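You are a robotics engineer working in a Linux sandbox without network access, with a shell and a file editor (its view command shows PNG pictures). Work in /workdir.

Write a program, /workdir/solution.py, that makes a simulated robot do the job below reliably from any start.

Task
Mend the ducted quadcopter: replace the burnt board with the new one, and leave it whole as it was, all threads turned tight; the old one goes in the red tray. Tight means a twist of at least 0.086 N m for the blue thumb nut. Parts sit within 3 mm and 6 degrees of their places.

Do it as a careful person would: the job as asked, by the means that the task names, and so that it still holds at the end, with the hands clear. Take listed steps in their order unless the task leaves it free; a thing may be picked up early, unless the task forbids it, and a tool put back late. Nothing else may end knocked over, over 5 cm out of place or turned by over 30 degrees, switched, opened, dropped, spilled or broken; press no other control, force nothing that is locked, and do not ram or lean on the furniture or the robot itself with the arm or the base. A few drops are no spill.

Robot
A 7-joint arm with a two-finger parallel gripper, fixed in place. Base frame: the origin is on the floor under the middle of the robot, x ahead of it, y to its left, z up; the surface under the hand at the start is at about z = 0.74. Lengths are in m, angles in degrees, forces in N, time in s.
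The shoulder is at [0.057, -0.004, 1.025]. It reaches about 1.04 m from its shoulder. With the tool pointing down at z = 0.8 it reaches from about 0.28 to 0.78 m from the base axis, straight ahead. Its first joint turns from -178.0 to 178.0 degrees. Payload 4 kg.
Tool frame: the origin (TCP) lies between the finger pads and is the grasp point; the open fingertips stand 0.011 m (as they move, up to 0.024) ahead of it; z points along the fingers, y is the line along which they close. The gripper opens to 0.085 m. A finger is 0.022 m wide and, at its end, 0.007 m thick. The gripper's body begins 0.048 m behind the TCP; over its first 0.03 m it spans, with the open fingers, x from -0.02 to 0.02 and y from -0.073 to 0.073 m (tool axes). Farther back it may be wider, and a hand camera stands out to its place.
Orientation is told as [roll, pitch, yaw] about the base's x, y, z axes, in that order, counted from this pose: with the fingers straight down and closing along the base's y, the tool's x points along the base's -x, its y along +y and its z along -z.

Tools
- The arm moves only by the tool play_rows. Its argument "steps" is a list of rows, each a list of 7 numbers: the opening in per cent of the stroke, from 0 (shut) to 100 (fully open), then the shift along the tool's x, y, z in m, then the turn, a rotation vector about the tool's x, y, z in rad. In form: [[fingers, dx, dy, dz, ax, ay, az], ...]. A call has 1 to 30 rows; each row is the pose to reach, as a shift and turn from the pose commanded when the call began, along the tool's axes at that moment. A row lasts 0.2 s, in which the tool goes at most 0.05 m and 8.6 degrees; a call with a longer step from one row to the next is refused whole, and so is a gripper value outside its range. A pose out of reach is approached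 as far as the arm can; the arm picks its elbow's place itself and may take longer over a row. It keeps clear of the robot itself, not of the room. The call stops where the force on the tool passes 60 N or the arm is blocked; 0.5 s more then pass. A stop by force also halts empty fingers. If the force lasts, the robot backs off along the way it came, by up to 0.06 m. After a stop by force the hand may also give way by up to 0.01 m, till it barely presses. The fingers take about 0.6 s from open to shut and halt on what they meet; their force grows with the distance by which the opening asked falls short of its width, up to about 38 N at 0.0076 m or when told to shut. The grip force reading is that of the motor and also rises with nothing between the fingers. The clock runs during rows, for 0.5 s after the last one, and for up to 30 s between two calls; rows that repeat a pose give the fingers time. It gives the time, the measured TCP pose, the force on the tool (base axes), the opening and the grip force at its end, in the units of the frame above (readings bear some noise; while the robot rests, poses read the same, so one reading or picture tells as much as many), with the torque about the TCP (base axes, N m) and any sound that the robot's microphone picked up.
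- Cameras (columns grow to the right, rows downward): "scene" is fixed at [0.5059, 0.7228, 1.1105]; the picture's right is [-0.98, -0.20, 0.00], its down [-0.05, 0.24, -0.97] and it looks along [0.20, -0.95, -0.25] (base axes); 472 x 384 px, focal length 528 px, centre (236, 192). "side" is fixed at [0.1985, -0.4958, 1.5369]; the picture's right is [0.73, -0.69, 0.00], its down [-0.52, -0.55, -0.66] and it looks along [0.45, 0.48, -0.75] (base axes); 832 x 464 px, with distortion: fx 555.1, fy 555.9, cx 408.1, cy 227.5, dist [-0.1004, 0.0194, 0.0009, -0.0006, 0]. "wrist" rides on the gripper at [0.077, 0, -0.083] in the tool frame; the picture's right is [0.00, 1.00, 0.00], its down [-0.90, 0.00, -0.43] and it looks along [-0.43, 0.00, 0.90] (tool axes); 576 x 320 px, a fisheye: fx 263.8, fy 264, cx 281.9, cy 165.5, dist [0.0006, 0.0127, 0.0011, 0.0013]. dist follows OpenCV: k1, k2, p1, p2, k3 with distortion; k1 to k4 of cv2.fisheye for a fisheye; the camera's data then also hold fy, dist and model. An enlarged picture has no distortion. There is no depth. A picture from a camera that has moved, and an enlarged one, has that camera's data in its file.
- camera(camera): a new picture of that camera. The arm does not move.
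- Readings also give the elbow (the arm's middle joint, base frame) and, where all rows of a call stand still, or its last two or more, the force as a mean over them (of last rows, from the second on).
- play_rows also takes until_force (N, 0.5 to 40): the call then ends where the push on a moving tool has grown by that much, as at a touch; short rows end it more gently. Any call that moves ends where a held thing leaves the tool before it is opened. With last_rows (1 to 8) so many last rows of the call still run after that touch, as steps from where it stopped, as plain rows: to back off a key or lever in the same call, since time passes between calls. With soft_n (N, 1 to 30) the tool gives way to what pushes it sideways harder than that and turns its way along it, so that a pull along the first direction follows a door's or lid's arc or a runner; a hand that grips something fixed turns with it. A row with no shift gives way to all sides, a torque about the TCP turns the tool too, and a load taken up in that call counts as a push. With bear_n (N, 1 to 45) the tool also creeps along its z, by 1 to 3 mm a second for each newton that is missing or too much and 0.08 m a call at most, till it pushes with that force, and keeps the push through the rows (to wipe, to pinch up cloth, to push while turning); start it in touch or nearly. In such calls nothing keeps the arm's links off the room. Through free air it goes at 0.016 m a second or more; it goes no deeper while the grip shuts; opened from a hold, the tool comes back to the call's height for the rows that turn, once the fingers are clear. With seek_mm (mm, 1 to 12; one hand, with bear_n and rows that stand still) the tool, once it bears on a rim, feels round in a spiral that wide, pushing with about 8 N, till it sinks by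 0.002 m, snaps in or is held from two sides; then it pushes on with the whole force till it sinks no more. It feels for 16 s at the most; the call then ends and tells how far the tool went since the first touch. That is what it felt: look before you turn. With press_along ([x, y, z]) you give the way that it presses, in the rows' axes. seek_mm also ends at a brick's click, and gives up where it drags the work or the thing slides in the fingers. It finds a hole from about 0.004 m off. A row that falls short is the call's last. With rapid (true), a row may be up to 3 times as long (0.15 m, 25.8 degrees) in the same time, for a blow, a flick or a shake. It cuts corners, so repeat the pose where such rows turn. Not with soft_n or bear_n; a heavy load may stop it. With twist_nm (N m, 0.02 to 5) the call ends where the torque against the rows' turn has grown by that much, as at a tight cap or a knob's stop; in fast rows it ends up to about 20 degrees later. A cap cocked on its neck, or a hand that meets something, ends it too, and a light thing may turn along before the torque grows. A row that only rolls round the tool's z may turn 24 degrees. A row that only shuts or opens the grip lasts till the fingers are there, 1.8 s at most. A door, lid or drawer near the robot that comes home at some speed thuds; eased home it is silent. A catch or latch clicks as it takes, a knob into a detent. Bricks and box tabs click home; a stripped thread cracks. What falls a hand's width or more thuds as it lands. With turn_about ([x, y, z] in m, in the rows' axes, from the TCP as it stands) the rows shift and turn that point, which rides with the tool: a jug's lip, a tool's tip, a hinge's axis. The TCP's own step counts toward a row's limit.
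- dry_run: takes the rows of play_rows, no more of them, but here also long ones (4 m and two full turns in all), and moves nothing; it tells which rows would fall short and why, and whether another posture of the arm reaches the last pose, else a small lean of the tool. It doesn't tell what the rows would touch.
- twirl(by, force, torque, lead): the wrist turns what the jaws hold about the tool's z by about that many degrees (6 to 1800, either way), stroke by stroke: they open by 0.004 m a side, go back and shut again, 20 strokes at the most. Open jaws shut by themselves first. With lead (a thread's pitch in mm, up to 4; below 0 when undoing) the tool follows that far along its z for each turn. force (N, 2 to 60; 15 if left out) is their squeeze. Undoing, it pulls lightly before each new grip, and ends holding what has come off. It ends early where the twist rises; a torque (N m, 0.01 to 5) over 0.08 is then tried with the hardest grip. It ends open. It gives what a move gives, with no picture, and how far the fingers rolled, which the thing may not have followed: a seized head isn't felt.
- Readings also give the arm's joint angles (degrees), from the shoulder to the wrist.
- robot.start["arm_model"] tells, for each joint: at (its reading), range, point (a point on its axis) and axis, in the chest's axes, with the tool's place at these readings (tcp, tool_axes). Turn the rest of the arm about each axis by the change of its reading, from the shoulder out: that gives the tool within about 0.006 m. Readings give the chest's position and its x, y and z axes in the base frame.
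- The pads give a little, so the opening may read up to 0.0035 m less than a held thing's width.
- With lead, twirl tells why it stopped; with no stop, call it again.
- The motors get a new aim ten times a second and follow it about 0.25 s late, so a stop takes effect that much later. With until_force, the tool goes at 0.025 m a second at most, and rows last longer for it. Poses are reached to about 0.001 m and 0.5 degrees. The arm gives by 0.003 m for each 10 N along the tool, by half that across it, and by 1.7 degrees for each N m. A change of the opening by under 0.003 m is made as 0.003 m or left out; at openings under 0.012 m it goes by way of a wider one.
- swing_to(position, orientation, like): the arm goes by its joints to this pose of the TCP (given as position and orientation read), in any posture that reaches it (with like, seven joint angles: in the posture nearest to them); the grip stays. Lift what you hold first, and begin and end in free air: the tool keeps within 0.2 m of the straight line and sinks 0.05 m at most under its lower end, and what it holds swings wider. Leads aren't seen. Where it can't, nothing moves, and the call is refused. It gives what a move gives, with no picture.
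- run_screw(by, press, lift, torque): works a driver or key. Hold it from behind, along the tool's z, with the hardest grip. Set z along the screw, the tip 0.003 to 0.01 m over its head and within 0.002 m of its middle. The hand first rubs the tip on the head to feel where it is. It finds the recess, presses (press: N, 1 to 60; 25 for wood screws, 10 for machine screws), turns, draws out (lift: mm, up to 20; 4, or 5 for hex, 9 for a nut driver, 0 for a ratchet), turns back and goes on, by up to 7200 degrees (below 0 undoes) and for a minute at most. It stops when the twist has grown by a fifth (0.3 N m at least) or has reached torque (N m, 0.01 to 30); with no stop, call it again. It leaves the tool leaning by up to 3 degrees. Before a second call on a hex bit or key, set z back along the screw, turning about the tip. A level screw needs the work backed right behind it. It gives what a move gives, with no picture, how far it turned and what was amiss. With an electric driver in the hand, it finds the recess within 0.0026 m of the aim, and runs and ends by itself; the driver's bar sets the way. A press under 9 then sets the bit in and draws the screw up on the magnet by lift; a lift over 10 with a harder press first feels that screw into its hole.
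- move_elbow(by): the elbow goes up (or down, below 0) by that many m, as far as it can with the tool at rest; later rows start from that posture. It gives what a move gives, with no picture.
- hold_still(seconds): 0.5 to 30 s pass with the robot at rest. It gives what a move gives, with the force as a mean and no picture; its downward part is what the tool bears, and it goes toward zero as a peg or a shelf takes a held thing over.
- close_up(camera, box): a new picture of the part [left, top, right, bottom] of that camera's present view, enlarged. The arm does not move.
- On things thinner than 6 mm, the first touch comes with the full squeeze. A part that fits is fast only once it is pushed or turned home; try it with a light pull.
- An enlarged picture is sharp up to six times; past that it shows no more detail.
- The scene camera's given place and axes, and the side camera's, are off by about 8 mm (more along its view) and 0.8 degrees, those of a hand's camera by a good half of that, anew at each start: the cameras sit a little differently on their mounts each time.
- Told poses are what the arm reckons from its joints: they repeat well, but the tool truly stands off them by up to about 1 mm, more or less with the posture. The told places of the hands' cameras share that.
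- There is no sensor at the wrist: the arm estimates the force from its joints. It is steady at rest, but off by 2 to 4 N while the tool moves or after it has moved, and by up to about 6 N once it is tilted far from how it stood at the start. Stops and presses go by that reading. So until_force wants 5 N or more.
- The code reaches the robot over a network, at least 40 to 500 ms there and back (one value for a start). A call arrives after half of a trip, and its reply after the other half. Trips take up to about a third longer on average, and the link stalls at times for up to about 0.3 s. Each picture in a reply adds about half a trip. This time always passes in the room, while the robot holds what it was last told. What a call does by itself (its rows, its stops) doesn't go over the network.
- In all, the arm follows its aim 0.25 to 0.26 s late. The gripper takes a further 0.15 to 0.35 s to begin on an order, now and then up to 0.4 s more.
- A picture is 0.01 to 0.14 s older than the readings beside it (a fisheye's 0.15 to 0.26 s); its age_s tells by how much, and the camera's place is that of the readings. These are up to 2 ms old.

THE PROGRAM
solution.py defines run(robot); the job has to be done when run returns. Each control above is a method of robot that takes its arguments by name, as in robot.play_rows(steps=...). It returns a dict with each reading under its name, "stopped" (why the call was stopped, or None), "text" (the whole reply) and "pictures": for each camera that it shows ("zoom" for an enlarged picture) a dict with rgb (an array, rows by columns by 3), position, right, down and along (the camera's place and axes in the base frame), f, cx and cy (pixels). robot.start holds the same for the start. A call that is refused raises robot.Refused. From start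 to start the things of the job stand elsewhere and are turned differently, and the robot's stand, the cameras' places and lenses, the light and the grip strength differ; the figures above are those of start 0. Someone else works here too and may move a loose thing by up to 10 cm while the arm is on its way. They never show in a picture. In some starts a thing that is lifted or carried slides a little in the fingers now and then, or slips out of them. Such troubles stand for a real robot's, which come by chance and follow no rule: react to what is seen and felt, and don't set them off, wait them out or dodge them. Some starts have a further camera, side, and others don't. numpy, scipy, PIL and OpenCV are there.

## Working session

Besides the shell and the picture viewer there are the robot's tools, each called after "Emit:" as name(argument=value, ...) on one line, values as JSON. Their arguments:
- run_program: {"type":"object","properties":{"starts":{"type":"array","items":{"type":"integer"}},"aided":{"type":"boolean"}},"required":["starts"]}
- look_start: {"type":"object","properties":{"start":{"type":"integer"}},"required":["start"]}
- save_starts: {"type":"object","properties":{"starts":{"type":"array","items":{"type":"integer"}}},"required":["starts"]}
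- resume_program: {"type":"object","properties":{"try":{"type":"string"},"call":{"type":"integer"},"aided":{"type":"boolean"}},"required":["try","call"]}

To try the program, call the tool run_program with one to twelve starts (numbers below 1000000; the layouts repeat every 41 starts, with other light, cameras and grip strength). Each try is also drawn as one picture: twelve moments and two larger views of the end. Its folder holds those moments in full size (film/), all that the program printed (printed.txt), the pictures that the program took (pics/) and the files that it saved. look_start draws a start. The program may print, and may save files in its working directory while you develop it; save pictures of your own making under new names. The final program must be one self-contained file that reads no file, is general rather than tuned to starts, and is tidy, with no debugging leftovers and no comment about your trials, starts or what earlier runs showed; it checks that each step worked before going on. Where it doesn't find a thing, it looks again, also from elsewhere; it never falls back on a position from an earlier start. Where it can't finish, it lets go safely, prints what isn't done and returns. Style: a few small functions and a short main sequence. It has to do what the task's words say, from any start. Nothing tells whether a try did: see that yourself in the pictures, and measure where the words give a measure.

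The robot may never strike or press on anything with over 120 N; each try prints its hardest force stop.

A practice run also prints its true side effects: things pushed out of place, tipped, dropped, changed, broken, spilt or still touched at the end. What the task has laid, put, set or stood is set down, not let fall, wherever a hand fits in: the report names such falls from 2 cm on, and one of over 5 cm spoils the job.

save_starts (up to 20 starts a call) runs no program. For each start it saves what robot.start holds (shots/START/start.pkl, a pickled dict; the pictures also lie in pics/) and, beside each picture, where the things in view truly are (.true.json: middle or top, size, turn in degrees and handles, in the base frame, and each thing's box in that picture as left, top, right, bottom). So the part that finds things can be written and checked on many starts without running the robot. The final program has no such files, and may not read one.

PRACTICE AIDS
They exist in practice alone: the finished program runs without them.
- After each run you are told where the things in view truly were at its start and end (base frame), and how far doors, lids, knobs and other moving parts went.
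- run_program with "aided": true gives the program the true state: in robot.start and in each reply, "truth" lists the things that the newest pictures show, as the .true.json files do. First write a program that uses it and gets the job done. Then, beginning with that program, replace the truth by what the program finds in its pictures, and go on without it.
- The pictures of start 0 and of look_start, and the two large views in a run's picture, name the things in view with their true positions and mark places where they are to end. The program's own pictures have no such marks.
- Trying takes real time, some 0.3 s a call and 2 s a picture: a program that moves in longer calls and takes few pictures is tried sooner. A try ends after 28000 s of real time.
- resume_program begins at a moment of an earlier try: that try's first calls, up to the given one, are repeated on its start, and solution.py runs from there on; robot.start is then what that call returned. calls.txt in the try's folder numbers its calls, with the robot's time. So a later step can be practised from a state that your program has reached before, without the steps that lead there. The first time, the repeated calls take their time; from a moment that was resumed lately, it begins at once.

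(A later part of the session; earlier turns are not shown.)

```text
    fit v16 n160 q0.37 [0.36] res0.145 at [-8.39 -7.47 -2.22 -1.01 -0.29  4.43] moved [-0.45 -0.41 -2.22 -1.01 -0.29  0.43]
  #17 t26 play_rows {'n': 11, 'g': 85} -> [-60.02   0.24  77.68  -0.1    0.     0.24] F[-1.7, -0.7, 2.0] w85.1 j7 -7
    fit v18 n160 q0.90 [0.9] res0.032 at [-1.65  0.8  -1.45  0.1  -0.6  -0.02] moved [-0.64 -0.2  -1.45  0.1  -0.6  -0.02]
    fit v18 n160 q0.34 [0.34] res0.078 at [-6.38 -3.93 -1.67 -0.03 -1.21  4.52] moved [-1.45 -0.81 -1.67 -0.03 -1.21  0.52]
  #19 t27 play_rows {'n': 2, 'g': 85} -> [-9.92  0.05 77.38 -0.1   0.1   0.04] F[-2.1, -0.3, 1.9] w85.1 j7 -6
    fit v20 n160 q0.93 [0.93] res0.046 at [-0.12  1.8  -2.36  0.03 -0.79 -0.  ] moved [-1.11 -0.21 -2.36  0.03 -0.79 -0.  ]
    fit v20 n160 q0.38 [0.37] res0.147 at [ 3.04  4.79  1.66  0.04  2.64 -2.91] moved [ 0.07 -0.22  1.66  0.04  2.64  0.09]
    fit v20 n160 q0.31 [0.31] res0.224 at [-2.06  0.91  0.78 -2.19  0.44  2.27] moved [-0.03  0.92  0.78 -2.19  0.44  0.27]
  #21 t30 play_rows {'n': 4, 'g': 12} -> [-6.4  -1.87 83.67 -0.1   0.1  -0.78] F[-1.3, -2.3, 2.3] w11.5 j7 -7
  #22 t31 play_rows {'n': 1, 'g': 12} -> [ 0.11  0.49 74.37 -0.1   0.1   0.02] F[-0.1, -0.7, 1.6] w11.5 j7 -6
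  #23 t35 play_rows {'until_force': 7, 'n': 22, 'g': 12} -> [ 0.7  -0.01 55.97 -0.1   0.1   0.02] F[-1.3, 0.5, 2.3] w11.5 j7 -6
      > stopped in row 17: the force on the tool changed by as much as was asked; the commanded pose now lies on the row's line, as far along as the tool got
  #24 t36 play_rows {'n': 1, 'g': 12} -> [ 0.   -0.71 66.91 -0.1   0.    0.02] F[-0.4, -2.1, 1.5] w11.5 j7 -6
  #25 t38 play_rows {'n': 4, 'g': 85} -> [-0.3  -0.   67.21 -0.1   0.    0.02] F[-0.6, -1.2, 1.1] w85.1 j7 -6
   mount change [-1.18 -0.02  3.4  -0.79  0.32 -0.43] drone [660.3  -14.89 786.49   0.     0.     0.28]
  #26 t40 play_rows {'n': 9, 'g': 85} -> [-160.58    4.07  253.61    0.1   -15.3    -1.38] F[-0.7, -2.3, 2.0] w85.1 j7 -3
The quadcopter is mended.

start 16: the program ran to its end; ended at 40 s after 26 calls; force stops 0; side effects: none; picture: runs/010_start16/film.png
truly, at the start (base frame, m): new board middle [0.685, -0.039, 0.744], turned 85.0 degrees; orange canopy middle [0.713, 0.085, 0.802], turned -90.0 degrees; blue thumb nut middle [0.772, 0.085, 0.797], turned -90.0 degrees; red tray top [0.67, -0.165, 0.743], turned -90.0 degrees
truly, at the end (base frame, m): new board middle [0.685, -0.039, 0.744], turned 85.0 degrees; orange canopy middle [0.713, 0.085, 0.802], turned -90.0 degrees; blue thumb nut middle [0.772, 0.085, 0.797], turned -90.0 degrees; red tray top [0.67, -0.165, 0.743], turned -90.0 degrees; red tray middle [0.67, -0.165, 0.752], turned -90.0 degrees; antistatic pad middle [0.66, 0.305, 0.744], turned -90.0 degrees
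-31.82  258.41   -0.1   -15.6     6.73] F[1.6, -1.8, -1.6] w85.1 j7 -2
  #13 t18 play_rows {'n': 11, 'g': 85} -> [ -0.23 -15.51  76.61   0.4    0.5   80.13] F[2.3, 1.3, -0.1] w85.1 j7 67
    fit v14 n160 q0.89 [0.89] res0.023 at [-1.73 -3.44 -0.61 -0.21 -0.05  0.14] moved [ 0.26 -0.44 -0.61 -0.21 -0.05  0.14]
    fit v14 n160 q0.45 [0.46] res0.175 at [-6.36 -7.67 -0.44 -0.01 -0.12 -4.3 ] moved [-0.33 -0.69 -0.44 -0.01 -0.12 -0.3 ]
  #15 t23 play_rows {'n': 22, 'g': 85} -> [  0.4   15.29  77.31   0.1    0.3  -80.07] F[1.6, 0.9, -3.0] w85.1 j7 -82
    fit v16 n160 q0.93 [0.93] res0.025 at [ 3.63  0.49 -0.43 -0.01  0.31 -0.02] moved [-0.37  0.48 -0.43 -0.01  0.31 -0.02]
    fit v16 n160 q0.47 [0.42] res0.174 at [-0.83 -4.02 -0.72  0.11  0.3   4.53] moved [ 0.16 -0.03 -0.72  0.11  0.3   0.53]
  #17 t26 play_rows {'n': 11, 'g': 85} -> [-60.27  -0.25  78.61  -0.1   -0.2    0.03] F[2.9, 1.0, -0.4] w85.1 j7 -9
    fit v18 n160 q0.90 [0.9] res0.016 at [-0.12  0.83 -0.52 -0.28  0.1   0.15] moved [-0.12 -0.17 -0.52 -0.28  0.1   0.15]
    fit v18 n160 q0.33 [0.33] res0.069 at [-4.55  5.61 -0.46 -0.71 -0.27 -4.24] moved [-0.58  0.58 -0.46 -0.71 -0.27 -0.24]
  #19 t28 play_rows {'n': 2, 'g': 85} -> [-9.37 -0.13 78.51 -0.2   0.1  -0.17] F[1.7, 1.5, -0.8] w85.1 j7 -8
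    fit v20 n160 q0.93 [0.93] res0.026 at [ 0.3   1.7   0.52 -0.39  0.15  0.07] moved [ 0.31 -0.3   0.52 -0.39  0.15  0.07]
    fit v20 n160 q0.41 [0.41] res0.090 at [-3.66  6.47  0.92 -0.42  0.06 -4.49] moved [ 0.32  0.5   0.92 -0.42  0.06 -0.49]
  #21 t30 play_rows {'n': 4, 'g': 12} -> [-11.5    2.22  76.41  -0.1    0.1   -0.73] F[2.5, 1.7, -0.9] w12.3 j7 -8
  #22 t31 play_rows {'n': 1, 'g': 12} -> [ 0.18 -0.57 75.11 -0.1   0.1   0.17] F[1.4, 0.5, -2.4] w12.3 j7 -7
  #23 t34 play_rows {'until_force': 7, 'n': 22, 'g': 12} -> [ 0.09  0.43 58.61 -0.1   0.1   0.17] F[2.0, 0.6, 0.0] w12.3 j7 -7
      > stopped in row 15: the force on the tool changed by as much as was asked; the commanded pose now lies on the row's line, as far along as the tool got
  #24 t35 play_rows {'n': 1, 'g': 12} -> [ 0.39 -0.07 67.91 -0.1   0.    0.07] F[1.5, 1.1, -2.8] w12.3 j7 -7
  #25 t37 play_rows {'n': 4, 'g': 85} -> [ 0.39  0.13 67.91 -0.1   0.    0.07] F[1.6, 1.0, -2.9] w85.1 j7 -7
   mount change [ 3.16  1.34 -5.92  0.15 -0.03 -0.54] drone [710.21  83.97 786.59   0.     0.     0.43]
  #26 t40 play_rows {'n': 10, 'g': 85} -> [-215.4   -24.16  253.51    0.1   -15.5     6.27] F[2.0, -0.6, -1.3] w85.1 j7 -2
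The quadcopter is mended.

start 18: the program ran to its end; ended at 40 s after 26 calls; force stops 0; side effects: none; picture: runs/010_start18/film.png
truly, at the start (base frame, m): new board middle [0.717, 0.107, 0.751], turned -128.0 degrees; orange canopy middle [0.663, -0.065, 0.802], turned -90.0 degrees; blue thumb nut middle [0.722, -0.065, 0.797], turned -90.0 degrees; red tray top [0.62, -0.315, 0.743], turned -90.0 degrees; antistatic pad middle [0.675, 0.125, 0.744], turned -88.0 degrees
truly, at the end (base frame, m): new board middle [0.717, 0.107, 0.751], turned -128.0 degrees; orange canopy middle [0.663, -0.065, 0.802], turned -90.0 degrees; blue thumb nut middle [0.722, -0.065, 0.797], turned -90.0 degrees; red tray top [0.62, -0.315, 0.743], turned -90.0 degrees; antistatic pad middle [0.675, 0.125, 0.744], turned -88.0 degrees; red tray middle [0.62, -0.315, 0.752], turned -90.0 degrees
85  255.88    0.    -15.6    -5.86] F[1.4, 0.1, -0.6] w85.3 j7 1
  #13 t18 play_rows {'n': 12, 'g': 85} -> [ -0.47 -14.59  76.78   0.4   -0.1   80.14] F[-1.4, -0.5, -0.3] w85.3 j7 75
    fit v14 n160 q0.93 [0.93] res0.026 at [ 1.1  -1.59  0.73 -0.12  0.07  0.06] moved [ 0.1   0.41  0.73 -0.12  0.07  0.06]
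    fit v14 n160 q0.44 [0.43] res0.179 at [ 6.01 -6.1   0.63  0.47  0.76  4.53] moved [ 1.01 -0.17  0.63  0.47  0.76  0.53]
  #15 t23 play_rows {'n': 22, 'g': 85} -> [ -0.04  15.11  78.78  -0.    -0.4  -80.26] F[1.2, -0.1, -0.3] w85.3 j7 -68
    fit v16 n160 q0.94 [0.94] res0.052 at [ 0.46  1.51  0.5  -0.22  0.3  -0.16] moved [ 0.46 -0.49  0.5  -0.22  0.3  -0.16]
    fit v16 n160 q0.46 [0.45] res0.186 at [-4.21  5.7   0.53 -0.45  0.06  4.27] moved [-0.23 -0.29  0.53 -0.45  0.06  0.27]
  #17 t26 play_rows {'n': 11, 'g': 85} -> [-60.46  -0.52  76.68   0.3   -0.1    0.24] F[-0.7, -1.6, -0.7] w85.3 j7 4
    fit v18 n160 q0.90 [0.9] res0.027 at [-1.    0.62 -0.86 -0.13  0.12  0.28] moved [ 0.   -0.39 -0.86 -0.13  0.12  0.28]
    fit v18 n160 q0.33 [0.33] res0.078 at [-5.43  5.39 -0.76 -0.55 -0.25 -4.14] moved [-0.46  0.35 -0.76 -0.55 -0.25 -0.14]
  #19 t28 play_rows {'n': 2, 'g': 85} -> [-9.45  0.72 79.18 -0.2  -0.1  -0.36] F[-0.2, -1.8, -2.1] w85.3 j7 3
    fit v20 n160 q0.93 [0.93] res0.036 at [-0.12  0.88  0.57 -0.18  0.12  0.02] moved [-0.13 -0.12  0.57 -0.18  0.12  0.02]
    fit v20 n160 q0.38 [0.38] res0.109 at [ 4.88  5.25  0.48 -0.19  0.6  -4.55] moved [ 0.85  0.31  0.48 -0.19  0.6  -0.55]
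  #21 t30 play_rows {'n': 4, 'g': 12} -> [-10.99   0.07  81.72  -0.1   -0.1    0.01] F[0.2, -2.6, -2.2] w11.6 j7 3
  #22 t31 play_rows {'n': 1, 'g': 12} -> [ 0.11  0.33 73.72 -0.1   0.    0.11] F[-2.7, -2.0, -2.5] w11.6 j7 3
  #23 t34 play_rows {'until_force': 7, 'n': 22, 'g': 12} -> [ 0.12 -0.47 60.22  0.    0.    0.01] F[-0.8, -1.9, 0.0] w11.6 j7 3
      > stopped in row 13: the force on the tool changed by as much as was asked; the commanded pose now lies on the row's line, as far along as the tool got
  #24 t35 play_rows {'n': 1, 'g': 12} -> [ 0.31  0.13 67.71 -0.1  -0.1   0.11] F[-0.5, -2.5, -2.1] w11.6 j7 3
  #25 t37 play_rows {'n': 4, 'g': 85} -> [-0.38 -0.47 67.91 -0.1  -0.1   0.11] F[-0.4, -2.6, -1.5] w85.3 j7 3
   mount change [ 0.83  0.54 -3.44  0.2  -0.31  0.32] drone [659.39 -65.23 786.09   0.     0.    -0.31]
  #26 t40 play_rows {'n': 9, 'g': 85} -> [-161.26   14.17  254.11    0.    -14.7    -5.29] F[0.5, 0.4, -1.4] w85.3 j7 0
The quadcopter is mended.

start 19: the program ran to its end; ended at 42 s after 33 calls; force stops 0; side effects: none; picture: runs/010_start19/film.png
truly, at the start (base frame, m): new board middle [0.459, 0.153, 0.75], turned -37.0 degrees; orange canopy middle [0.613, 0.035, 0.802], turned -90.0 degrees; blue thumb nut middle [0.672, 0.035, 0.797], turned -90.0 degrees; red tray top [0.57, -0.215, 0.743], turned -90.0 degrees; red tray middle [0.57, -0.215, 0.752], turned -90.0 degrees
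truly, at the end (base frame, m): new board middle [0.459, 0.153, 0.75], turned -37.0 degrees; orange canopy middle [0.613, 0.035, 0.802], turned -90.0 degrees; blue thumb nut middle [0.672, 0.035, 0.797], turned -90.0 degrees; red tray top [0.57, -0.215, 0.743], turned -90.0 degrees; antistatic pad middle [0.505, 0.17, 0.744], turned -52.0 degrees; red tray middle [0.57, -0.215, 0.752], turned -90.0 degrees; leaflet middle [0.856, -0.028, 0.873], turned -103.0 degrees
0.4   -0.2   79.96] F[-4.7, 0.0, -0.5] w85.1 j7 60
    fit v21 n160 q0.89 [0.89] res0.020 at [ 7.   -4.47  2.23 -0.08  0.02  0.14] moved [-0.    0.52  2.23 -0.08  0.02  0.14]
    fit v21 n160 q0.42 [0.42] res0.161 at [ 2.38 -8.71  2.38  0.08 -0.11 -4.26] moved [ 0.35  0.31  2.38  0.08 -0.11 -0.26]
  #22 t26 play_rows {'n': 22, 'g': 85} -> [  0.11  14.85  78.19   0.     0.   -79.94] F[-1.1, -0.3, 0.7] w85.1 j7 -78
    fit v23 n160 q0.90 [0.9] res0.034 at [ 0.33  5.16  1.84 -0.04  0.16 -0.18] moved [ 0.34 -0.84  1.84 -0.04  0.16 -0.18]
    fit v23 n160 q0.41 [0.4] res0.075 at [-4.27  0.85  1.4  -0.1   0.07  4.41] moved [-0.28 -0.13  1.4  -0.1   0.07  0.41]
    fit v23 n160 q0.47 [0.47] res0.108 at [ 0.85  5.88  1.45 -0.72 -0.93 -1.02] moved [-2.03 -2.23  1.45 -0.72 -0.93  1.98]
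  #24 t30 play_rows {'n': 11, 'g': 85} -> [-59.97   0.39  77.19   0.1    0.    -0.04] F[-2.1, 0.2, -1.4] w85.1 j7 -10
    fit v25 n160 q0.90 [0.9] res0.020 at [-0.55 -2.21  1.62 -0.13  0.13  0.11] moved [ 0.45 -0.21  1.62 -0.13  0.13  0.11]
    fit v25 n160 q0.33 [0.32] res0.075 at [ 4.22  2.31  1.5  -0.64  0.44 -4.31] moved [ 0.2   0.32  1.5  -0.64  0.44 -0.31]
  #26 t31 play_rows {'n': 2, 'g': 85} -> [-9.87  0.14 77.99 -0.3   0.   -0.04] F[-2.2, -1.2, -0.9] w85.1 j7 -9
    fit v27 n160 q0.94 [0.93] res0.027 at [ 0.48 -2.17  2.09 -0.53 -0.06  0.1 ] moved [ 0.48 -0.17  2.09 -0.53 -0.06  0.1 ]
    fit v27 n160 q0.38 [0.38] res0.139 at [-4.15 -6.8   1.42  1.77 -1.48 -4.73] moved [-0.1  -0.8   1.42  1.77 -1.48 -0.73]
  #28 t33 play_rows {'n': 4, 'g': 12} -> [-14.48  -1.17  77.53  -0.4   -0.2   -0.  ] F[-1.7, -2.0, -0.8] w11.6 j7 -9
  #29 t34 play_rows {'n': 1, 'g': 12} -> [-0.08 -0.04 74.53  0.1   0.1  -0.  ] F[-1.6, -1.8, -1.3] w11.6 j7 -9
  #30 t37 play_rows {'until_force': 7, 'n': 22, 'g': 12} -> [ 0.02  0.26 63.23  0.1   0.1  -0.  ] F[-2.2, -1.9, -0.3] w11.6 j7 -9
      > stopped in row 11: the force on the tool changed by as much as was asked; the commanded pose now lies on the row's line, as far along as the tool got
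  #31 t38 play_rows {'n': 1, 'g': 12} -> [ 0.42 -0.54 67.71  0.1   0.   -0.  ] F[0.8, -2.2, -1.4] w11.6 j7 -9
  #32 t40 play_rows {'n': 4, 'g': 85} -> [ 0.52 -0.54 67.71  0.1   0.   -0.  ] F[0.8, -2.1, -1.3] w85.1 j7 -9
   mount change [-2.63 -0.77 -8.93  0.09 -0.22 -0.01] drone [609.38  34.64 786.89   0.     0.    -0.1 ]
  #33 t42 play_rows {'n': 8, 'g': 85} -> [-110.37   -6.42  253.41   -0.1   -14.8     3.5 ] F[-2.1, -1.8, -0.3] w85.1 j7 -3
The quadcopter is mended.

start 20: the program ran to its end; ended at 84 s after 59 calls; force stops 0; side effects: none; picture: runs/010_start20/film.png
truly, at the start (base frame, m): new board middle [0.358, -0.573, 0.744], turned 134.0 degrees; orange canopy middle [0.235, -0.613, 0.802], turned 180.0 degrees; blue thumb nut middle [0.235, -0.672, 0.797], turned 180.0 degrees; red tray top [-0.015, -0.57, 0.743], turned 180.0 degrees; red tray middle [-0.015, -0.57, 0.752], turned 180.0 degrees
truly, at the end (base frame, m): new board middle [0.358, -0.573, 0.744], turned 134.0 degrees; orange canopy middle [0.235, -0.613, 0.802], turned 180.0 degrees; blue thumb nut middle [0.235, -0.672, 0.797], turned -180.0 degrees; red tray top [-0.015, -0.57, 0.743], turned 180.0 degrees; red tray middle [-0.015, -0.57, 0.752], turned 180.0 degrees; antistatic pad middle [0.455, -0.56, 0.744], turned 180.0 degrees
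 0.4   -15.     21.59] F[0.2, 1.0, 0.1] w85.3 j7 13
  #46 t56 play_rows {'n': 9, 'g': 85} -> [  0.74 -15.74  78.72  -0.1    0.1   79.89] F[0.4, 0.1, 0.3] w85.3 j7 64
    fit v47 n160 q0.94 [0.94] res0.029 at [-0.13 -6.66 -0.06 -0.26  0.36 -0.07] moved [-0.14  0.34 -0.06 -0.26  0.36 -0.07]
    fit v47 n160 q0.47 [0.41] res0.110 at [  4.71 -10.65   0.38  -0.13   0.38   4.53] moved [ 0.71  0.29  0.38 -0.13  0.38  0.53]
  #48 t62 play_rows {'n': 22, 'g': 85} -> [ -0.3   14.85  76.82   0.     0.2  -80.01] F[-0.2, 1.0, 0.7] w85.3 j7 -83
    fit v49 n160 q0.94 [0.93] res0.032 at [ 5.63 -0.11 -0.17  0.26 -0.53 -0.17] moved [-0.37 -0.12 -0.17  0.26 -0.53 -0.17]
    fit v49 n160 q0.45 [0.46] res0.147 at [10.25 -4.44 -0.49  0.52 -0.32  4.4 ] moved [ 0.21 -0.47 -0.49  0.52 -0.32  0.4 ]
  #50 t67 play_rows {'n': 11, 'g': 85} -> [-59.88   0.26  77.82  -0.1   -0.2   -0.11] F[-0.6, -0.3, 1.8] w85.3 j7 -10
    fit v51 n160 q0.90 [0.9] res0.017 at [-0.18 -0.9  -0.33  0.46  0.17 -0.06] moved [-0.18  0.1  -0.33  0.46  0.17 -0.06]
    fit v51 n160 q0.33 [0.34] res0.073 at [ 4.58 -5.44 -0.47  1.    0.43  4.36] moved [ 0.54 -0.48 -0.47  1.    0.43  0.36]
  #52 t69 play_rows {'n': 2, 'g': 85} -> [-9.98  0.34 77.72 -0.1   0.4   0.19] F[-0.2, -0.3, 0.3] w85.3 j7 -9
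    fit v53 n160 q0.94 [0.94] res0.026 at [-0.28 -0.95 -0.05  0.41  0.24 -0.05] moved [-0.28  0.05 -0.05  0.41  0.24 -0.05]
    fit v53 n160 q0.47 [0.47] res0.157 at [ 4.02 -5.55 -0.39  0.49  0.48 -4.61] moved [ 0.05 -0.55 -0.39  0.49  0.48 -0.61]
  #54 t72 play_rows {'n': 4, 'g': 12} -> [-13.25   3.99  77.69  -0.1    0.3    0.32] F[0.3, -0.5, 0.3] w12.0 j7 -9
  #55 t73 play_rows {'n': 1, 'g': 12} -> [-0.74  0.34 74.09  0.3   0.   -0.08] F[-1.0, 0.3, 1.7] w12.0 j7 -9
  #56 t77 play_rows {'until_force': 7, 'n': 22, 'g': 12} -> [ 0.36  0.14 56.69 -0.4  -0.1  -0.08] F[-0.9, -0.6, 1.4] w12.0 j7 -9
      > stopped in row 18: the force on the tool changed by as much as was asked; the commanded pose now lies on the row's line, as far along as the tool got
  #57 t78 play_rows {'n': 1, 'g': 12} -> [-0.04 -0.06 66.81 -0.4  -0.1  -0.18] F[-0.2, -0.4, -1.8] w12.0 j7 -10
  #58 t81 play_rows {'n': 4, 'g': 85} -> [ 0.16  0.14 67.01 -0.4  -0.1  -0.18] F[-0.1, -0.4, -1.6] w85.3 j7 -10
   mount change [ 1.77 -1.26 -3.79  0.22  0.37  0.22] drone [ 234.66 -610.34  787.49    0.      0.    -90.22]
  #59 t84 play_rows {'n': 9, 'g': 85} -> [-143.22  -56.7   252.51    0.1   -15.1    21.52] F[0.4, 0.3, -0.3] w85.3 j7 13
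The quadcopter is mended.

start 27: the program ran to its end; ended at 39 s after 26 calls; force stops 0; side effects: none; picture: runs/010_start27/film.png
truly, at the start (base frame, m): new board middle [0.796, 0.001, 0.744], turned -69.0 degrees; orange canopy middle [0.663, -0.065, 0.802], turned -90.0 degrees; blue thumb nut middle [0.722, -0.065, 0.797], turned -90.0 degrees; red tray top [0.62, -0.315, 0.743], turned -90.0 degrees; red tray middle [0.62, -0.315, 0.752], turned -90.0 degrees
truly, at the end (base frame, m): new board middle [0.796, 0.001, 0.744], turned -69.0 degrees; orange canopy middle [0.663, -0.065, 0.802], turned -90.0 degrees; blue thumb nut middle [0.722, -0.065, 0.797], turned -90.0 degrees; red tray top [0.62, -0.315, 0.743], turned -90.0 degrees; antistatic pad middle [0.61, 0.155, 0.744], turned -90.0 degrees; red tray middle [0.62, -0.315, 0.752], turned -90.0 degrees
2   258.56    0.    -15.4    -5.84] F[1.0, -0.4, -0.6] w85.1 j7 0
  #13 t18 play_rows {'n': 12, 'g': 85} -> [ -0.15 -14.67  77.46   0.4    0.    80.36] F[-0.7, -0.2, 0.5] w85.1 j7 72
    fit v14 n160 q0.89 [0.89] res0.055 at [ 3.81 -6.21  0.93  0.09  0.1  -0.2 ] moved [-0.17  0.8   0.93  0.09  0.1  -0.2 ]
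    fit v14 n160 q0.47 [0.47] res0.142 at [-0.83 -1.92  0.71 -0.18 -0.01  4.36] moved [ 0.26  1.06  0.71 -0.18 -0.01  0.36]
  #15 t23 play_rows {'n': 22, 'g': 85} -> [  0.47  14.32  77.86   0.2   -0.   -80.14] F[0.1, 0.0, -1.5] w85.1 j7 -71
    fit v16 n160 q0.94 [0.94] res0.040 at [ 0.63  0.48 -0.63 -0.22 -0.42 -0.2 ] moved [-0.37  0.49 -0.63 -0.22 -0.42 -0.2 ]
    fit v16 n160 q0.43 [0.41] res0.057 at [-3.93 -3.84 -1.08 -0.25 -0.43  4.39] moved [-0.9   0.21 -1.08 -0.25 -0.43  0.39]
  #17 t26 play_rows {'n': 11, 'g': 85} -> [-60.19   0.68  77.96  -0.1   -0.2   -0.04] F[0.9, -0.7, -0.6] w85.1 j7 -1
    fit v18 n160 q0.90 [0.9] res0.039 at [-1.75 -3.17 -0.87  0.35 -0.16 -0.17] moved [ 0.26 -0.18 -0.87  0.35 -0.16 -0.17]
    fit v18 n160 q0.31 [0.3] res0.044 at [ 3.01 -7.68 -0.96  0.83  0.12  4.24] moved [-0.01 -0.67 -0.96  0.83  0.12  0.24]
  #19 t28 play_rows {'n': 2, 'g': 85} -> [-9.59  0.07 78.16 -0.1   0.2   0.06] F[0.6, -1.7, 0.1] w85.1 j7 -1
    fit v20 n160 q0.93 [0.93] res0.045 at [-1.04 -3.45 -0.45  0.3  -0.25 -0.2 ] moved [-0.03 -0.46 -0.45  0.3  -0.25 -0.2 ]
    fit v20 n160 q0.44 [0.44] res0.136 at [ 3.24  1.17 -0.73  0.07  0.01  4.37] moved [ 0.25  0.16 -0.73  0.07  0.01  0.37]
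  #21 t30 play_rows {'n': 4, 'g': 12} -> [-12.44   2.29  84.07  -0.1    0.3    0.83] F[0.0, -1.4, 0.1] w11.5 j7 -1
  #22 t31 play_rows {'n': 1, 'g': 12} -> [-0.32 -0.27 74.57  0.1   0.   -0.07] F[-0.5, -0.7, 0.3] w11.5 j7 -1
  #23 t34 play_rows {'until_force': 7, 'n': 22, 'g': 12} -> [-0.22  0.23 65.17 -0.    0.1  -0.07] F[-0.9, -0.9, 1.3] w11.5 j7 -1
      > stopped in row 11: the force on the tool changed by as much as was asked; the commanded pose now lies on the row's line, as far along as the tool got
  #24 t34 play_rows {'n': 1, 'g': 12} -> [-0.32  0.13 67.61  0.1   0.   -0.07] F[0.2, -0.4, -1.8] w11.5 j7 -1
  #25 t37 play_rows {'n': 4, 'g': 85} -> [-0.22  0.23 68.01  0.    0.   -0.07] F[0.4, -0.4, -1.6] w85.1 j7 -1
   mount change [-1.4  -1.43 -6.02 -0.08 -0.03  0.74] drone [660.42 -65.93 785.89   0.     0.    -0.63]
  #26 t39 play_rows {'n': 9, 'g': 85} -> [-163.88   13.42  253.71    0.    -15.1    -5.07] F[0.4, -0.1, -1.6] w85.1 j7 -2
The quadcopter is mended.

start 12: the program ran to its end; ended at 60 s after 31 calls; force stops 0; side effects: none; picture: runs/010_start12/film.png
truly, at the start (base frame, m): new board middle [0.566, -0.092, 0.744], turned 78.0 degrees; orange canopy middle [0.713, -0.065, 0.802], turned -90.0 degrees; blue thumb nut middle [0.772, -0.065, 0.797], turned -90.0 degrees; red tray top [0.67, -0.315, 0.743], turned -90.0 degrees
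truly, at the end (base frame, m): new board middle [0.566, -0.092, 0.744], turned 78.0 degrees; orange canopy middle [0.713, -0.065, 0.802], turned -90.0 degrees; blue thumb nut middle [0.772, -0.065, 0.797], turned -90.0 degrees; red tray top [0.67, -0.315, 0.743], turned -90.0 degrees; antistatic pad middle [0.66, 0.155, 0.744], turned -90.0 degrees; red tray middle [0.67, -0.315, 0.752], turned -90.0 degrees
[  0.18 -13.09  76.93   0.3   -0.3   80.32] F[-0.7, -1.6, -1.5] w85.3 j7 77
  #18 t32 play_rows {'n': 1, 'g': 85} -> [  0.27 -15.29  78.53  -0.3   -0.1   79.72] F[-1.0, 0.7, -1.7] w85.3 j7 76
    fit v19 n160 q0.94 [0.94] res0.047 at [-4.68 -0.36 -1.56  0.13  0.07 -0.09] moved [ 0.32 -0.37 -1.56  0.13  0.07 -0.09]
    fit v19 n160 q0.44 [0.43] res0.215 at [ 0.14 -4.87 -1.54  0.43  0.31  4.42] moved [ 0.09 -0.88 -1.54  0.43  0.31  0.42]
  #20 t38 play_rows {'n': 22, 'g': 85} -> [  0.07  14.81  78.83   0.    -0.1  -80.18] F[0.0, -2.5, -1.0] w85.3 j7 -74
    fit v21 n160 q0.94 [0.94] res0.045 at [-1.83 -5.94 -1.19 -0.08 -0.11 -0.24] moved [ 0.19  0.05 -1.19 -0.08 -0.11 -0.24]
    fit v21 n160 q0.42 [0.42] res0.164 at [-6.47 -1.68 -1.13 -0.33 -0.38  4.18] moved [-0.44  0.33 -1.13 -0.33 -0.38  0.18]
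  #22 t42 play_rows {'n': 11, 'g': 85} -> [-59.78  -0.1   77.93  -0.2    0.     0.32] F[0.6, 0.5, -1.5] w85.3 j7 0
    fit v23 n160 q0.90 [0.9] res0.033 at [-0.65 -1.78 -1.26 -0.02 -0.11 -0.  ] moved [-0.64  0.22 -1.26 -0.02 -0.11 -0.  ]
    fit v23 n160 q0.34 [0.34] res0.096 at [ 4.12 -6.32 -1.36  0.5   0.19  4.43] moved [ 0.12 -0.31 -1.36  0.5   0.19  0.43]
  #24 t45 play_rows {'n': 2, 'g': 85} -> [-9.78 -0.76 77.73 -0.1   0.2   0.12] F[-1.4, -0.5, -0.5] w85.3 j7 1
    fit v25 n160 q0.94 [0.94] res0.051 at [-0.26 -2.09 -1.13  0.06 -0.02 -0.15] moved [-0.26 -0.09 -1.13  0.06 -0.02 -0.15]
    fit v25 n160 q0.36 [0.35] res0.114 at [-4.87 -6.77 -1.16 -0.04 -0.45  4.38] moved [-0.91 -0.72 -1.16 -0.04 -0.45  0.38]
  #26 t48 play_rows {'n': 4, 'g': 12} -> [-6.38  2.81 81.4  -0.2   0.    0.48] F[0.5, -0.5, -0.2] w11.9 j7 1
  #27 t49 play_rows {'n': 1, 'g': 12} -> [-0.57  0.63 74.3   0.1   0.5  -0.02] F[-0.9, -0.4, -0.6] w11.9 j7 1
  #28 t54 play_rows {'until_force': 7, 'n': 22, 'g': 12} -> [ 0.23  0.33 59.3   0.2  -0.2  -0.02] F[0.6, 0.7, 2.1] w11.6 j7 1
      > stopped in row 15: the force on the tool changed by as much as was asked; the commanded pose now lies on the row's line, as far along as the tool got
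  #29 t55 play_rows {'n': 1, 'g': 12} -> [ 0.03 -0.17 66.91  0.3  -0.2  -0.02] F[0.6, -1.1, -1.9] w11.9 j7 1
  #30 t57 play_rows {'n': 4, 'g': 85} -> [ 0.43 -0.17 67.61  0.3  -0.2  -0.02] F[1.1, -1.7, -1.6] w85.3 j7 1
   mount change [ 1.53  3.44 -0.82 -0.08 -0.06  0.23] drone [710.07 -64.93 786.99   0.     0.    -0.18]
  #31 t60 play_rows {'n': 10, 'g': 85} -> [-212.04   19.56  252.81   -0.2   -15.     -5.12] F[-0.2, 0.4, -1.4] w85.3 j7 -2
The quadcopter is mended.

start 4: the program ran to its end; ended at 64 s after 55 calls; force stops 0; side effects: none; picture: runs/010_start4/film.png
truly, at the start (base frame, m): new board middle [0.402, 0.322, 0.744], turned -142.0 degrees; orange canopy middle [0.613, 0.235, 0.802], turned -90.0 degrees; blue thumb nut middle [0.672, 0.235, 0.797], turned -90.0 degrees; red tray top [0.57, -0.015, 0.743], turned -90.0 degrees; antistatic pad middle [0.56, 0.455, 0.744], turned -90.0 degrees
truly, at the end (base frame, m): new board middle [0.402, 0.322, 0.744], turned -142.0 degrees; orange canopy middle [0.613, 0.235, 0.802], turned -90.0 degrees; blue thumb nut middle [0.672, 0.235, 0.797], turned -90.0 degrees; red tray top [0.57, -0.015, 0.743], turned -90.0 degrees; red tray middle [0.57, -0.015, 0.752], turned -90.0 degrees; antistatic pad middle [0.56, 0.455, 0.744], turned -90.0 degrees
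  -0.1   80.19] F[2.1, 0.7, -1.0] w85.3 j7 48
    fit v43 n160 q0.94 [0.94] res0.036 at [ 6.27 -6.46  2.73  0.25  0.44  0.19] moved [-0.67  0.6   2.73  0.25  0.44  0.19]
    fit v43 n160 q0.44 [0.37] res0.104 at [ 11.13 -10.44   3.06   0.3    0.51   4.76] moved [0.28 0.64 3.06 0.3  0.51 0.76]
  #44 t47 play_rows {'n': 22, 'g': 85} -> [  0.25  15.18  78.03   0.2   -0.2  -80.41] F[1.4, 0.4, 0.5] w85.3 j7 -94
    fit v45 n160 q0.93 [0.93] res0.033 at [ 8.07  4.    1.97  0.2  -0.67 -0.42] moved [ 0.03 -0.93  1.97  0.2  -0.67 -0.42]
    fit v45 n160 q0.49 [0.44] res0.164 at [ 3.55 -0.46  1.6   0.22 -0.82  4.14] moved [-0.48 -0.39  1.6   0.22 -0.82  0.14]
    fit v45 n160 q0.40 [0.42] res0.100 at [ 8.45  4.87  2.79 -0.79 -0.89 -1.41] moved [-2.51 -2.17  2.79 -0.79 -0.89  1.59]
  #46 t50 play_rows {'n': 11, 'g': 85} -> [-59.2   -0.79  77.33  -0.1    0.2    0.59] F[1.2, -1.3, -0.6] w85.3 j7 -25
    fit v47 n160 q0.90 [0.9] res0.025 at [ 1.8  -0.02  0.48  0.63  0.05  0.32] moved [-0.2   0.    0.48  0.63  0.05  0.32]
    fit v47 n160 q0.34 [0.33] res0.075 at [-2.64  4.8   0.64  0.16 -0.24 -4.09] moved [-0.66 -0.26  0.64  0.16 -0.24 -0.09]
  #48 t51 play_rows {'n': 2, 'g': 85} -> [-10.49  -0.32  78.33  -0.     0.2   -0.41] F[-1.3, 0.0, -0.8] w85.3 j7 -24
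    fit v49 n160 q0.93 [0.93] res0.034 at [ 3.28  0.29  1.54  0.87 -0.06 -0.21] moved [ 0.28  0.32  1.54  0.87 -0.06 -0.21]
    fit v49 n160 q0.40 [0.36] res0.101 at [-0.74 -4.51  1.83  1.01 -0.24  4.31] moved [ 0.26 -0.54  1.83  1.01 -0.24  0.31]
  #50 t53 play_rows {'n': 4, 'g': 12} -> [-18.9    0.85  76.23  -0.     0.1   -0.08] F[-0.9, 0.5, -1.1] w11.6 j7 -24
  #51 t54 play_rows {'n': 1, 'g': 12} -> [ 0.19 -0.45 73.73 -0.    0.2  -0.18] F[-0.2, 0.7, -1.7] w11.6 j7 -23
  #52 t59 play_rows {'until_force': 7, 'n': 22, 'g': 12} -> [-0.    0.25 51.63 -0.    0.1  -0.08] F[0.7, -1.2, 1.2] w11.6 j7 -23
      > stopped in row 19: the force on the tool changed by as much as was asked; the commanded pose now lies on the row's line, as far along as the tool got
  #53 t59 play_rows {'n': 1, 'g': 12} -> [-0.3   0.86 67.81  0.   -0.5  -0.08] F[1.5, -0.8, -2.8] w11.6 j7 -23
  #54 t62 play_rows {'n': 4, 'g': 85} -> [-0.    0.05 67.71  0.   -0.5  -0.08] F[1.2, -0.7, -2.0] w84.8 j7 -23
   mount change [-0.48 -5.39 -0.19  0.15  0.5   0.47] drone [610.8  235.95 786.39   0.     0.     0.28]
  #55 t64 play_rows {'n': 9, 'g': 85} -> [-144.38  -55.94  254.21    0.4   -14.9    21.22] F[0.3, 0.4, -2.2] w84.8 j7 -4
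The quadcopter is mended.

start 26: the program ran to its end; ended at 47 s after 28 calls; force stops 0; side effects: none; picture: runs/010_start26/film.png
truly, at the start (base frame, m): new board middle [0.758, 0.206, 0.744], turned -85.0 degrees; orange canopy middle [0.713, 0.035, 0.802], turned -90.0 degrees; blue thumb nut middle [0.772, 0.035, 0.797], turned -90.0 degrees; red tray top [0.67, -0.215, 0.743], turned -90.0 degrees
truly, at the end (base frame, m): new board middle [0.758, 0.206, 0.744], turned -85.0 degrees; orange canopy middle [0.713, 0.035, 0.802], turned -90.0 degrees; blue thumb nut middle [0.772, 0.035, 0.797], turned -90.0 degrees; red tray top [0.67, -0.215, 0.743], turned -90.0 degrees; antistatic pad middle [0.66, 0.255, 0.744], turned -90.0 degrees; red tray middle [0.67, -0.215, 0.752], turned -90.0 degrees
    0.    -15.2     3.02] F[1.8, -0.3, -2.4] w85.1 j7 -1
  #15 t22 play_rows {'n': 11, 'g': 85} -> [  0.81 -15.44  77.43   0.2   -0.2   79.72] F[0.8, -1.2, -0.2] w85.1 j7 71
    fit v16 n160 q0.94 [0.94] res0.025 at [ 5.13 -4.34  2.45  0.06 -0.1   0.06] moved [ 0.11  0.64  2.45  0.06 -0.1   0.06]
    fit v16 n160 q0.42 [0.39] res0.042 at [10.03 -8.28  2.95  0.08 -0.05  4.66] moved [ 0.04  0.68  2.95  0.08 -0.05  0.66]
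  #17 t28 play_rows {'n': 22, 'g': 85} -> [ -0.11  15.55  78.23   0.3   -0.1  -79.98] F[1.1, -2.1, -2.1] w85.1 j7 -76
    fit v18 n160 q0.90 [0.89] res0.062 at [ 0.53  6.74  1.61 -0.64  0.15  0.04] moved [-0.44 -0.26  1.61 -0.64  0.15  0.04]
    fit v18 n160 q0.46 [0.44] res0.220 at [-4.18 10.96  1.72 -0.9  -0.46  4.36] moved [-0.14 -0.02  1.72 -0.9  -0.46  0.36]
  #19 t32 play_rows {'n': 11, 'g': 85} -> [-60.05  -0.38  78.53  -0.     0.1    0.32] F[1.4, -0.9, -2.5] w85.1 j7 -3
    fit v20 n160 q0.90 [0.9] res0.029 at [-1.82 -0.83  2.08 -0.2  -0.06  0.1 ] moved [ 0.17  0.17  2.08 -0.2  -0.06  0.1 ]
    fit v20 n160 q0.40 [0.4] res0.146 at [ 2.66 -5.54  2.    0.06  0.37 -4.4 ] moved [ 1.6   0.57  2.    0.06  0.37 -0.4 ]
  #21 t33 play_rows {'n': 2, 'g': 85} -> [-10.55  -0.09  76.83  -0.     0.3   -0.38] F[0.2, -2.4, -1.1] w85.1 j7 -4
    fit v22 n160 q0.93 [0.93] res0.046 at [-1.69 -0.33  2.03 -0.2  -0.04  0.07] moved [ 0.3   0.68  2.03 -0.2  -0.04  0.07]
    fit v22 n160 q0.39 [0.39] res0.189 at [-6.22  2.9  -0.9   0.75  3.09  3.91] moved [ 0.78 -0.12 -0.9   0.75  3.09 -0.09]
  #23 t36 play_rows {'n': 4, 'g': 12} -> [-14.09  -1.6   76.38   0.     0.1   -0.7 ] F[-0.1, -1.9, 0.5] w12.1 j7 -4
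  #24 t37 play_rows {'n': 1, 'g': 12} -> [ 0.21 -0.53 74.48  0.    0.    0.1 ] F[1.4, -2.6, -2.4] w12.1 j7 -3
  #25 t40 play_rows {'until_force': 7, 'n': 22, 'g': 12} -> [-0.59 -0.12 58.98  0.    0.    0.1 ] F[0.9, -1.7, 0.5] w12.1 j7 -3
      > stopped in row 14: the force on the tool changed by as much as was asked; the commanded pose now lies on the row's line, as far along as the tool got
  #26 t41 play_rows {'n': 1, 'g': 12} -> [-0.29 -0.22 66.61  0.    0.    0.1 ] F[0.1, -0.2, -2.4] w12.3 j7 -3
  #27 t44 play_rows {'n': 4, 'g': 85} -> [ 0.01 -0.22 67.71  0.   -0.1   0.1 ] F[0.5, -1.2, -1.5] w85.1 j7 -3
   mount change [-2.04 -4.1  -5.52 -0.17 -0.06 -0.31] drone [710.09  35.42 786.99   0.     0.     0.1 ]
  #28 t47 play_rows {'n': 10, 'g': 85} -> [-210.4    -9.76  253.21    0.    -14.8     2.7 ] F[0.0, -1.0, -1.8] w85.1 j7 -1
The quadcopter is mended.
```

```bash
cd /workdir; for d in $(ls -d runs/* | tail -12); do echo "== $d"; grep -E "seen|mount|get_bear|Stopped|Error" $d/printed.txt | cut -c1-170; done
```

```text
== runs/010_start10
===== get_bearings after call 0 cpu 0
   quadcopter seen [708.85  79.41 789.66   0.79   0.73   0.55] 
   new board seen [578.6  316.82 741.42  -0.32   0.56  97.66] {'centre': [0.576, 0.322, 0.744], 'yaw': 8.0, 'tilt': 0, 'foot_top_z': [0.74, 0.749]}
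   tray seen [ 672.64 -171.58  741.9     1.49   -0.49    0.16] {'top': [0.67, -0.165, 0.743], 'yaw': -90.0}
   mount change [-3.14 -0.98  2.59 -0.29 -0.19 -0.26] drone [709.93  84.92 786.79   0.     0.     0.24]
== runs/010_start12
===== get_bearings after call 0 cpu 1
   quadcopter NOT seen  
   quadcopter seen [712.59 -60.52 787.46  -2.54   0.72  -0.44] 
   new board NOT seen  {'centre': [0.566, -0.092, 0.744], 'yaw': 78.0, 'tilt': 0, 'foot_top_z': [0.74, 0.749]}
   new board seen [569.15 -90.07 737.96  -0.21  -0.09 168.38] {'centre': [0.566, -0.092, 0.744], 'yaw': 78.0, 'tilt': 0, 'foot_top_z': [0.74, 0.749]}
   tray seen [ 674.28 -314.74  733.06    2.17   -0.17    0.35] {'top': [0.67, -0.315, 0.743], 'yaw': -90.0}
   mount change [ 1.53  3.44 -0.82 -0.08 -0.06  0.23] drone [710.07 -64.93 786.99   0.     0.    -0.18]
== runs/010_start15
===== get_bearings after call 0 cpu 0
   quadcopter seen [662.94 -17.8  794.47   0.39   1.05   0.15] 
   new board seen [569.13 119.24 742.69  -0.42   0.71 178.55] {'centre': [0.564, 0.119, 0.744], 'yaw': 89.0, 'tilt': 0, 'foot_top_z': [0.74, 0.749]}
   tray seen [ 624.08 -265.44  739.98    1.62   -0.62   -0.33] {'top': [0.62, -0.265, 0.743], 'yaw': -90.0}
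   mount change [-1.18 -0.02  3.4  -0.79  0.32 -0.43] drone [660.3  -14.89 786.49   0.     0.     0.28]
== runs/010_start16
===== get_bearings after call 0 cpu 0
   quadcopter seen [706.69  87.08 784.26  -1.55   1.5   -0.79] 
   new board seen [683.45 -37.59 734.98  -0.11  -0.05 175.14] {'centre': [0.685, -0.039, 0.744], 'yaw': 85.0, 'tilt': 0, 'foot_top_z': [0.74, 0.749]}
   tray seen [ 668.61 -165.41  731.63    1.86   -0.08    0.02] {'top': [0.67, -0.165, 0.743], 'yaw': -90.0}
   mount change [ 3.16  1.34 -5.92  0.15 -0.03 -0.54] drone [710.21  83.97 786.59   0.     0.     0.43]
== runs/010_start18
===== get_bearings after call 0 cpu 0
   quadcopter seen [657.91 -65.45 783.09   0.86   0.79   0.27] 
   new board seen [714.3  107.02 743.18  -6.76  12.74 -39.82] {'centre': [0.717, 0.107, 0.751], 'yaw': -128.0, 'tilt': 15, 'foot_top_z': [0.74, 0.763]}
   tray seen [ 618.75 -316.79  733.72    1.9     0.57   -0.07] {'top': [0.62, -0.315, 0.743], 'yaw': -90.0}
   mount change [ 0.83  0.54 -3.44  0.2  -0.31  0.32] drone [659.39 -65.23 786.09   0.     0.    -0.31]
== runs/010_start19
===== get_bearings after call 0 cpu 0
   quadcopter seen [603.81  32.18 779.43   2.19   1.46   0.91] 
   new board NOT seen  {'centre': [0.459, 0.153, 0.75], 'yaw': -37.0, 'tilt': 14, 'foot_top_z': [0.74, 0.761]}
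   new board NOT seen  {'centre': [0.459, 0.153, 0.75], 'yaw': -37.0, 'tilt': 14, 'foot_top_z': [0.74, 0.761]}
   new board NOT seen  {'centre': [0.459, 0.153, 0.75], 'yaw': -37.0, 'tilt': 14, 'foot_top_z': [0.74, 0.761]}
   new board NOT seen  {'centre': [0.459, 0.153, 0.75], 'yaw': -37.0, 'tilt': 14, 'foot_top_z': [0.74, 0.761]}
   new board seen [456.8  148.73 738.04  -3.42 -13.33  54.03] {'centre': [0.459, 0.153, 0.75], 'yaw': -37.0, 'tilt': 14, 'foot_top_z': [0.74, 0.761]}
   tray seen [ 566.98 -221.36  729.6     1.89   -0.45    0.22] {'top': [0.57, -0.215, 0.743], 'yaw': -90.0}
   mount change [-2.63 -0.77 -8.93  0.09 -0.22 -0.01] drone [609.38  34.64 786.89   0.     0.    -0.1 ]
== runs/010_start20
===== get_bearings after call 0 cpu 0
   quadcopter NOT seen  
   quadcopter seen [ 237.76 -605.47  784.62    0.38    1.13  -89.96] 
   new board NOT seen  {'centre': [0.358, -0.573, 0.744], 'yaw': 134.0, 'tilt': 0, 'foot_top_z': [0.74, 0.749]}
   new board NOT seen  {'centre': [0.358, -0.573, 0.744], 'yaw': 134.0, 'tilt': 0, 'foot_top_z': [0.74, 0.749]}
   new board NOT seen  {'centre': [0.358, -0.573, 0.744], 'yaw': 134.0, 'tilt': 0, 'foot_top_z': [0.74, 0.749]}
   new board NOT seen  {'centre': [0.358, -0.573, 0.744], 'yaw': 134.0, 'tilt': 0, 'foot_top_z': [0.74, 0.749]}
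   new board NOT seen  {'centre': [0.358, -0.573, 0.744], 'yaw': 134.0, 'tilt': 0, 'foot_top_z': [0.74, 0.749]}
   new board NOT seen  {'centre': [0.358, -0.573, 0.744], 'yaw': 134.0, 'tilt': 0, 'foot_top_z': [0.74, 0.749]}
   new board NOT seen  {'centre': [0.358, -0.573, 0.744], 'yaw': 134.0, 'tilt': 0, 'foot_top_z': [0.74, 0.749]}
get_bearings: the new board is nowhere to be seen
   quadcopter seen [ 238.08 -606.71  786.09    1.89    1.58  -89.36] 
   new board NOT seen  {'centre': [0.358, -0.573, 0.744], 'yaw': 134.0, 'tilt': 0, 'foot_top_z': [0.74, 0.749]}
   new board NOT seen  {'centre': [0.358, -0.573, 0.744], 'yaw': 134.0, 'tilt': 0, 'foot_top_z': [0.74, 0.749]}
   new board seen [ 360.06 -568.63  737.64   -0.47    1.05 -136.05] {'centre': [0.358, -0.573, 0.744], 'yaw': 134.0, 'tilt': 0, 'foot_top_z': [0.74, 0.749]}
   tray seen [ -14.85 -565.05  733.19    2.35    0.56  -90.18] {'top': [-0.015, -0.57, 0.743], 'yaw': 180.0}
   mount change [ 1.77 -1.26 -3.79  0.22  0.37  0.22] drone [ 234.66 -610.34  787.49    0.      0.    -90.22]
== runs/010_start26
===== get_bearings after call 0 cpu 0
   quadcopter seen [705.15  33.05 783.91  -0.18   1.08  -0.06] 
   new board seen [753.57 202.08 734.65  -0.14   0.13   4.98] {'centre': [0.758, 0.206, 0.744], 'yaw': -85.0, 'tilt': 0, 'foot_top_z': [0.74, 0.749]}
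   tray seen [ 664.69 -218.99  733.56    1.62   -0.15   -0.07] {'top': [0.67, -0.215, 0.743], 'yaw': -90.0}
   mount change [-2.04 -4.1  -5.52 -0.17 -0.06 -0.31] drone [710.09  35.42 786.99   0.     0.     0.1 ]
== runs/010_start27
===== get_bearings after call 0 cpu 0
   quadcopter seen [656.88 -64.53 783.69   1.1    1.01   0.81] 
   new board seen [794.75   0.87 734.19   0.2   -0.32  20.68] {'centre': [0.796, 0.001, 0.744], 'yaw': -69.0, 'tilt': 0, 'foot_top_z': [0.74, 0.749]}
   tray seen [ 619.81 -316.49  729.71    2.1     0.04    0.05] {'top': [0.62, -0.315, 0.743], 'yaw': -90.0}
   mount change [-1.4  -1.43 -6.02 -0.08 -0.03  0.74] drone [660.42 -65.93 785.89   0.     0.    -0.63]
== runs/010_start4
===== get_bearings after call 0 cpu 0
   quadcopter seen [603.15 236.3  786.41  -1.11   1.65  -0.15] 
   new board NOT seen  {'centre': [0.402, 0.322, 0.744], 'yaw': -142.0, 'tilt': 0, 'foot_top_z': [0.74, 0.749]}
   new board NOT seen  {'centre': [0.402, 0.322, 0.744], 'yaw': -142.0, 'tilt': 0, 'foot_top_z': [0.74, 0.749]}
   new board NOT seen  {'centre': [0.402, 0.322, 0.744], 'yaw': -142.0, 'tilt': 0, 'foot_top_z': [0.74, 0.749]}
   new board NOT seen  {'centre': [0.402, 0.322, 0.744], 'yaw': -142.0, 'tilt': 0, 'foot_top_z': [0.74, 0.749]}
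   new board seen [394.12 322.52 742.52  -0.06   1.1  -51.3 ] {'centre': [0.402, 0.322, 0.744], 'yaw': -142.0, 'tilt': 0, 'foot_top_z': [0.74, 0.749]}
   tray seen [566.01 -15.06 732.92   1.73  -0.25   0.76] {'top': [0.57, -0.015, 0.743], 'yaw': -90.0}
get_bearings: the frame does not show
   quadcopter seen [602.69 237.1  786.77   0.04   0.54   0.38] 
   new board seen [394.57 321.48 743.11  -0.36   1.14 -51.19] {'centre': [0.402, 0.322, 0.744], 'yaw': -142.0, 'tilt': 0, 'foot_top_z': [0.74, 0.749]}
   tray seen [564.38 -15.3  734.94   2.49   0.74   0.42] {'top': [0.57, -0.015, 0.743], 'yaw': -90.0}
   mount change [-0.48 -5.39 -0.19  0.15  0.5   0.47] drone [610.8  235.95 786.39   0.     0.     0.28]
== runs/010_start6
===== get_bearings after call 0 cpu 0
   quadcopter seen [611.3   30.71 785.99   0.29   1.29  -0.13] 
   new board NOT seen  {'centre': [0.728, -0.05, 0.744], 'yaw': 176.0, 'tilt': 0, 'foot_top_z': [0.74, 0.749]}
   new board seen [729.13 -53.53 737.57  -0.47   0.04 -93.72] {'centre': [0.728, -0.05, 0.744], 'yaw': 176.0, 'tilt': 0, 'foot_top_z': [0.74, 0.749]}
   tray seen [ 568.93 -221.39  731.96    0.53    0.41   -0.29] {'top': [0.57, -0.215, 0.743], 'yaw': -90.0}
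   mount change [-4.11  1.5  -1.35 -0.07 -0.04 -0.4 ] drone [610.54  35.42 786.49   0.     0.     0.2 ]
== runs/010_start9
===== get_bearings after call 0 cpu 0
   quadcopter seen [ 662.46 -118.51  781.92   -0.23   -0.11   -0.18] 
   new board seen [575.1   14.6  738.43   6.9    8.78 -64.56] {'centre': [0.572, 0.017, 0.75], 'yaw': -155.0, 'tilt': 11, 'foot_top_z': [0.74, 0.76]}
   tray seen [ 621.61 -370.46  731.33    1.61   -0.07   -0.29] {'top': [0.62, -0.365, 0.743], 'yaw': -90.0}
   mount change [-0.84  1.13 -6.34 -0.41 -0.36 -0.17] drone [ 660.71 -114.72  786.99    0.      0.     -0.09]
```

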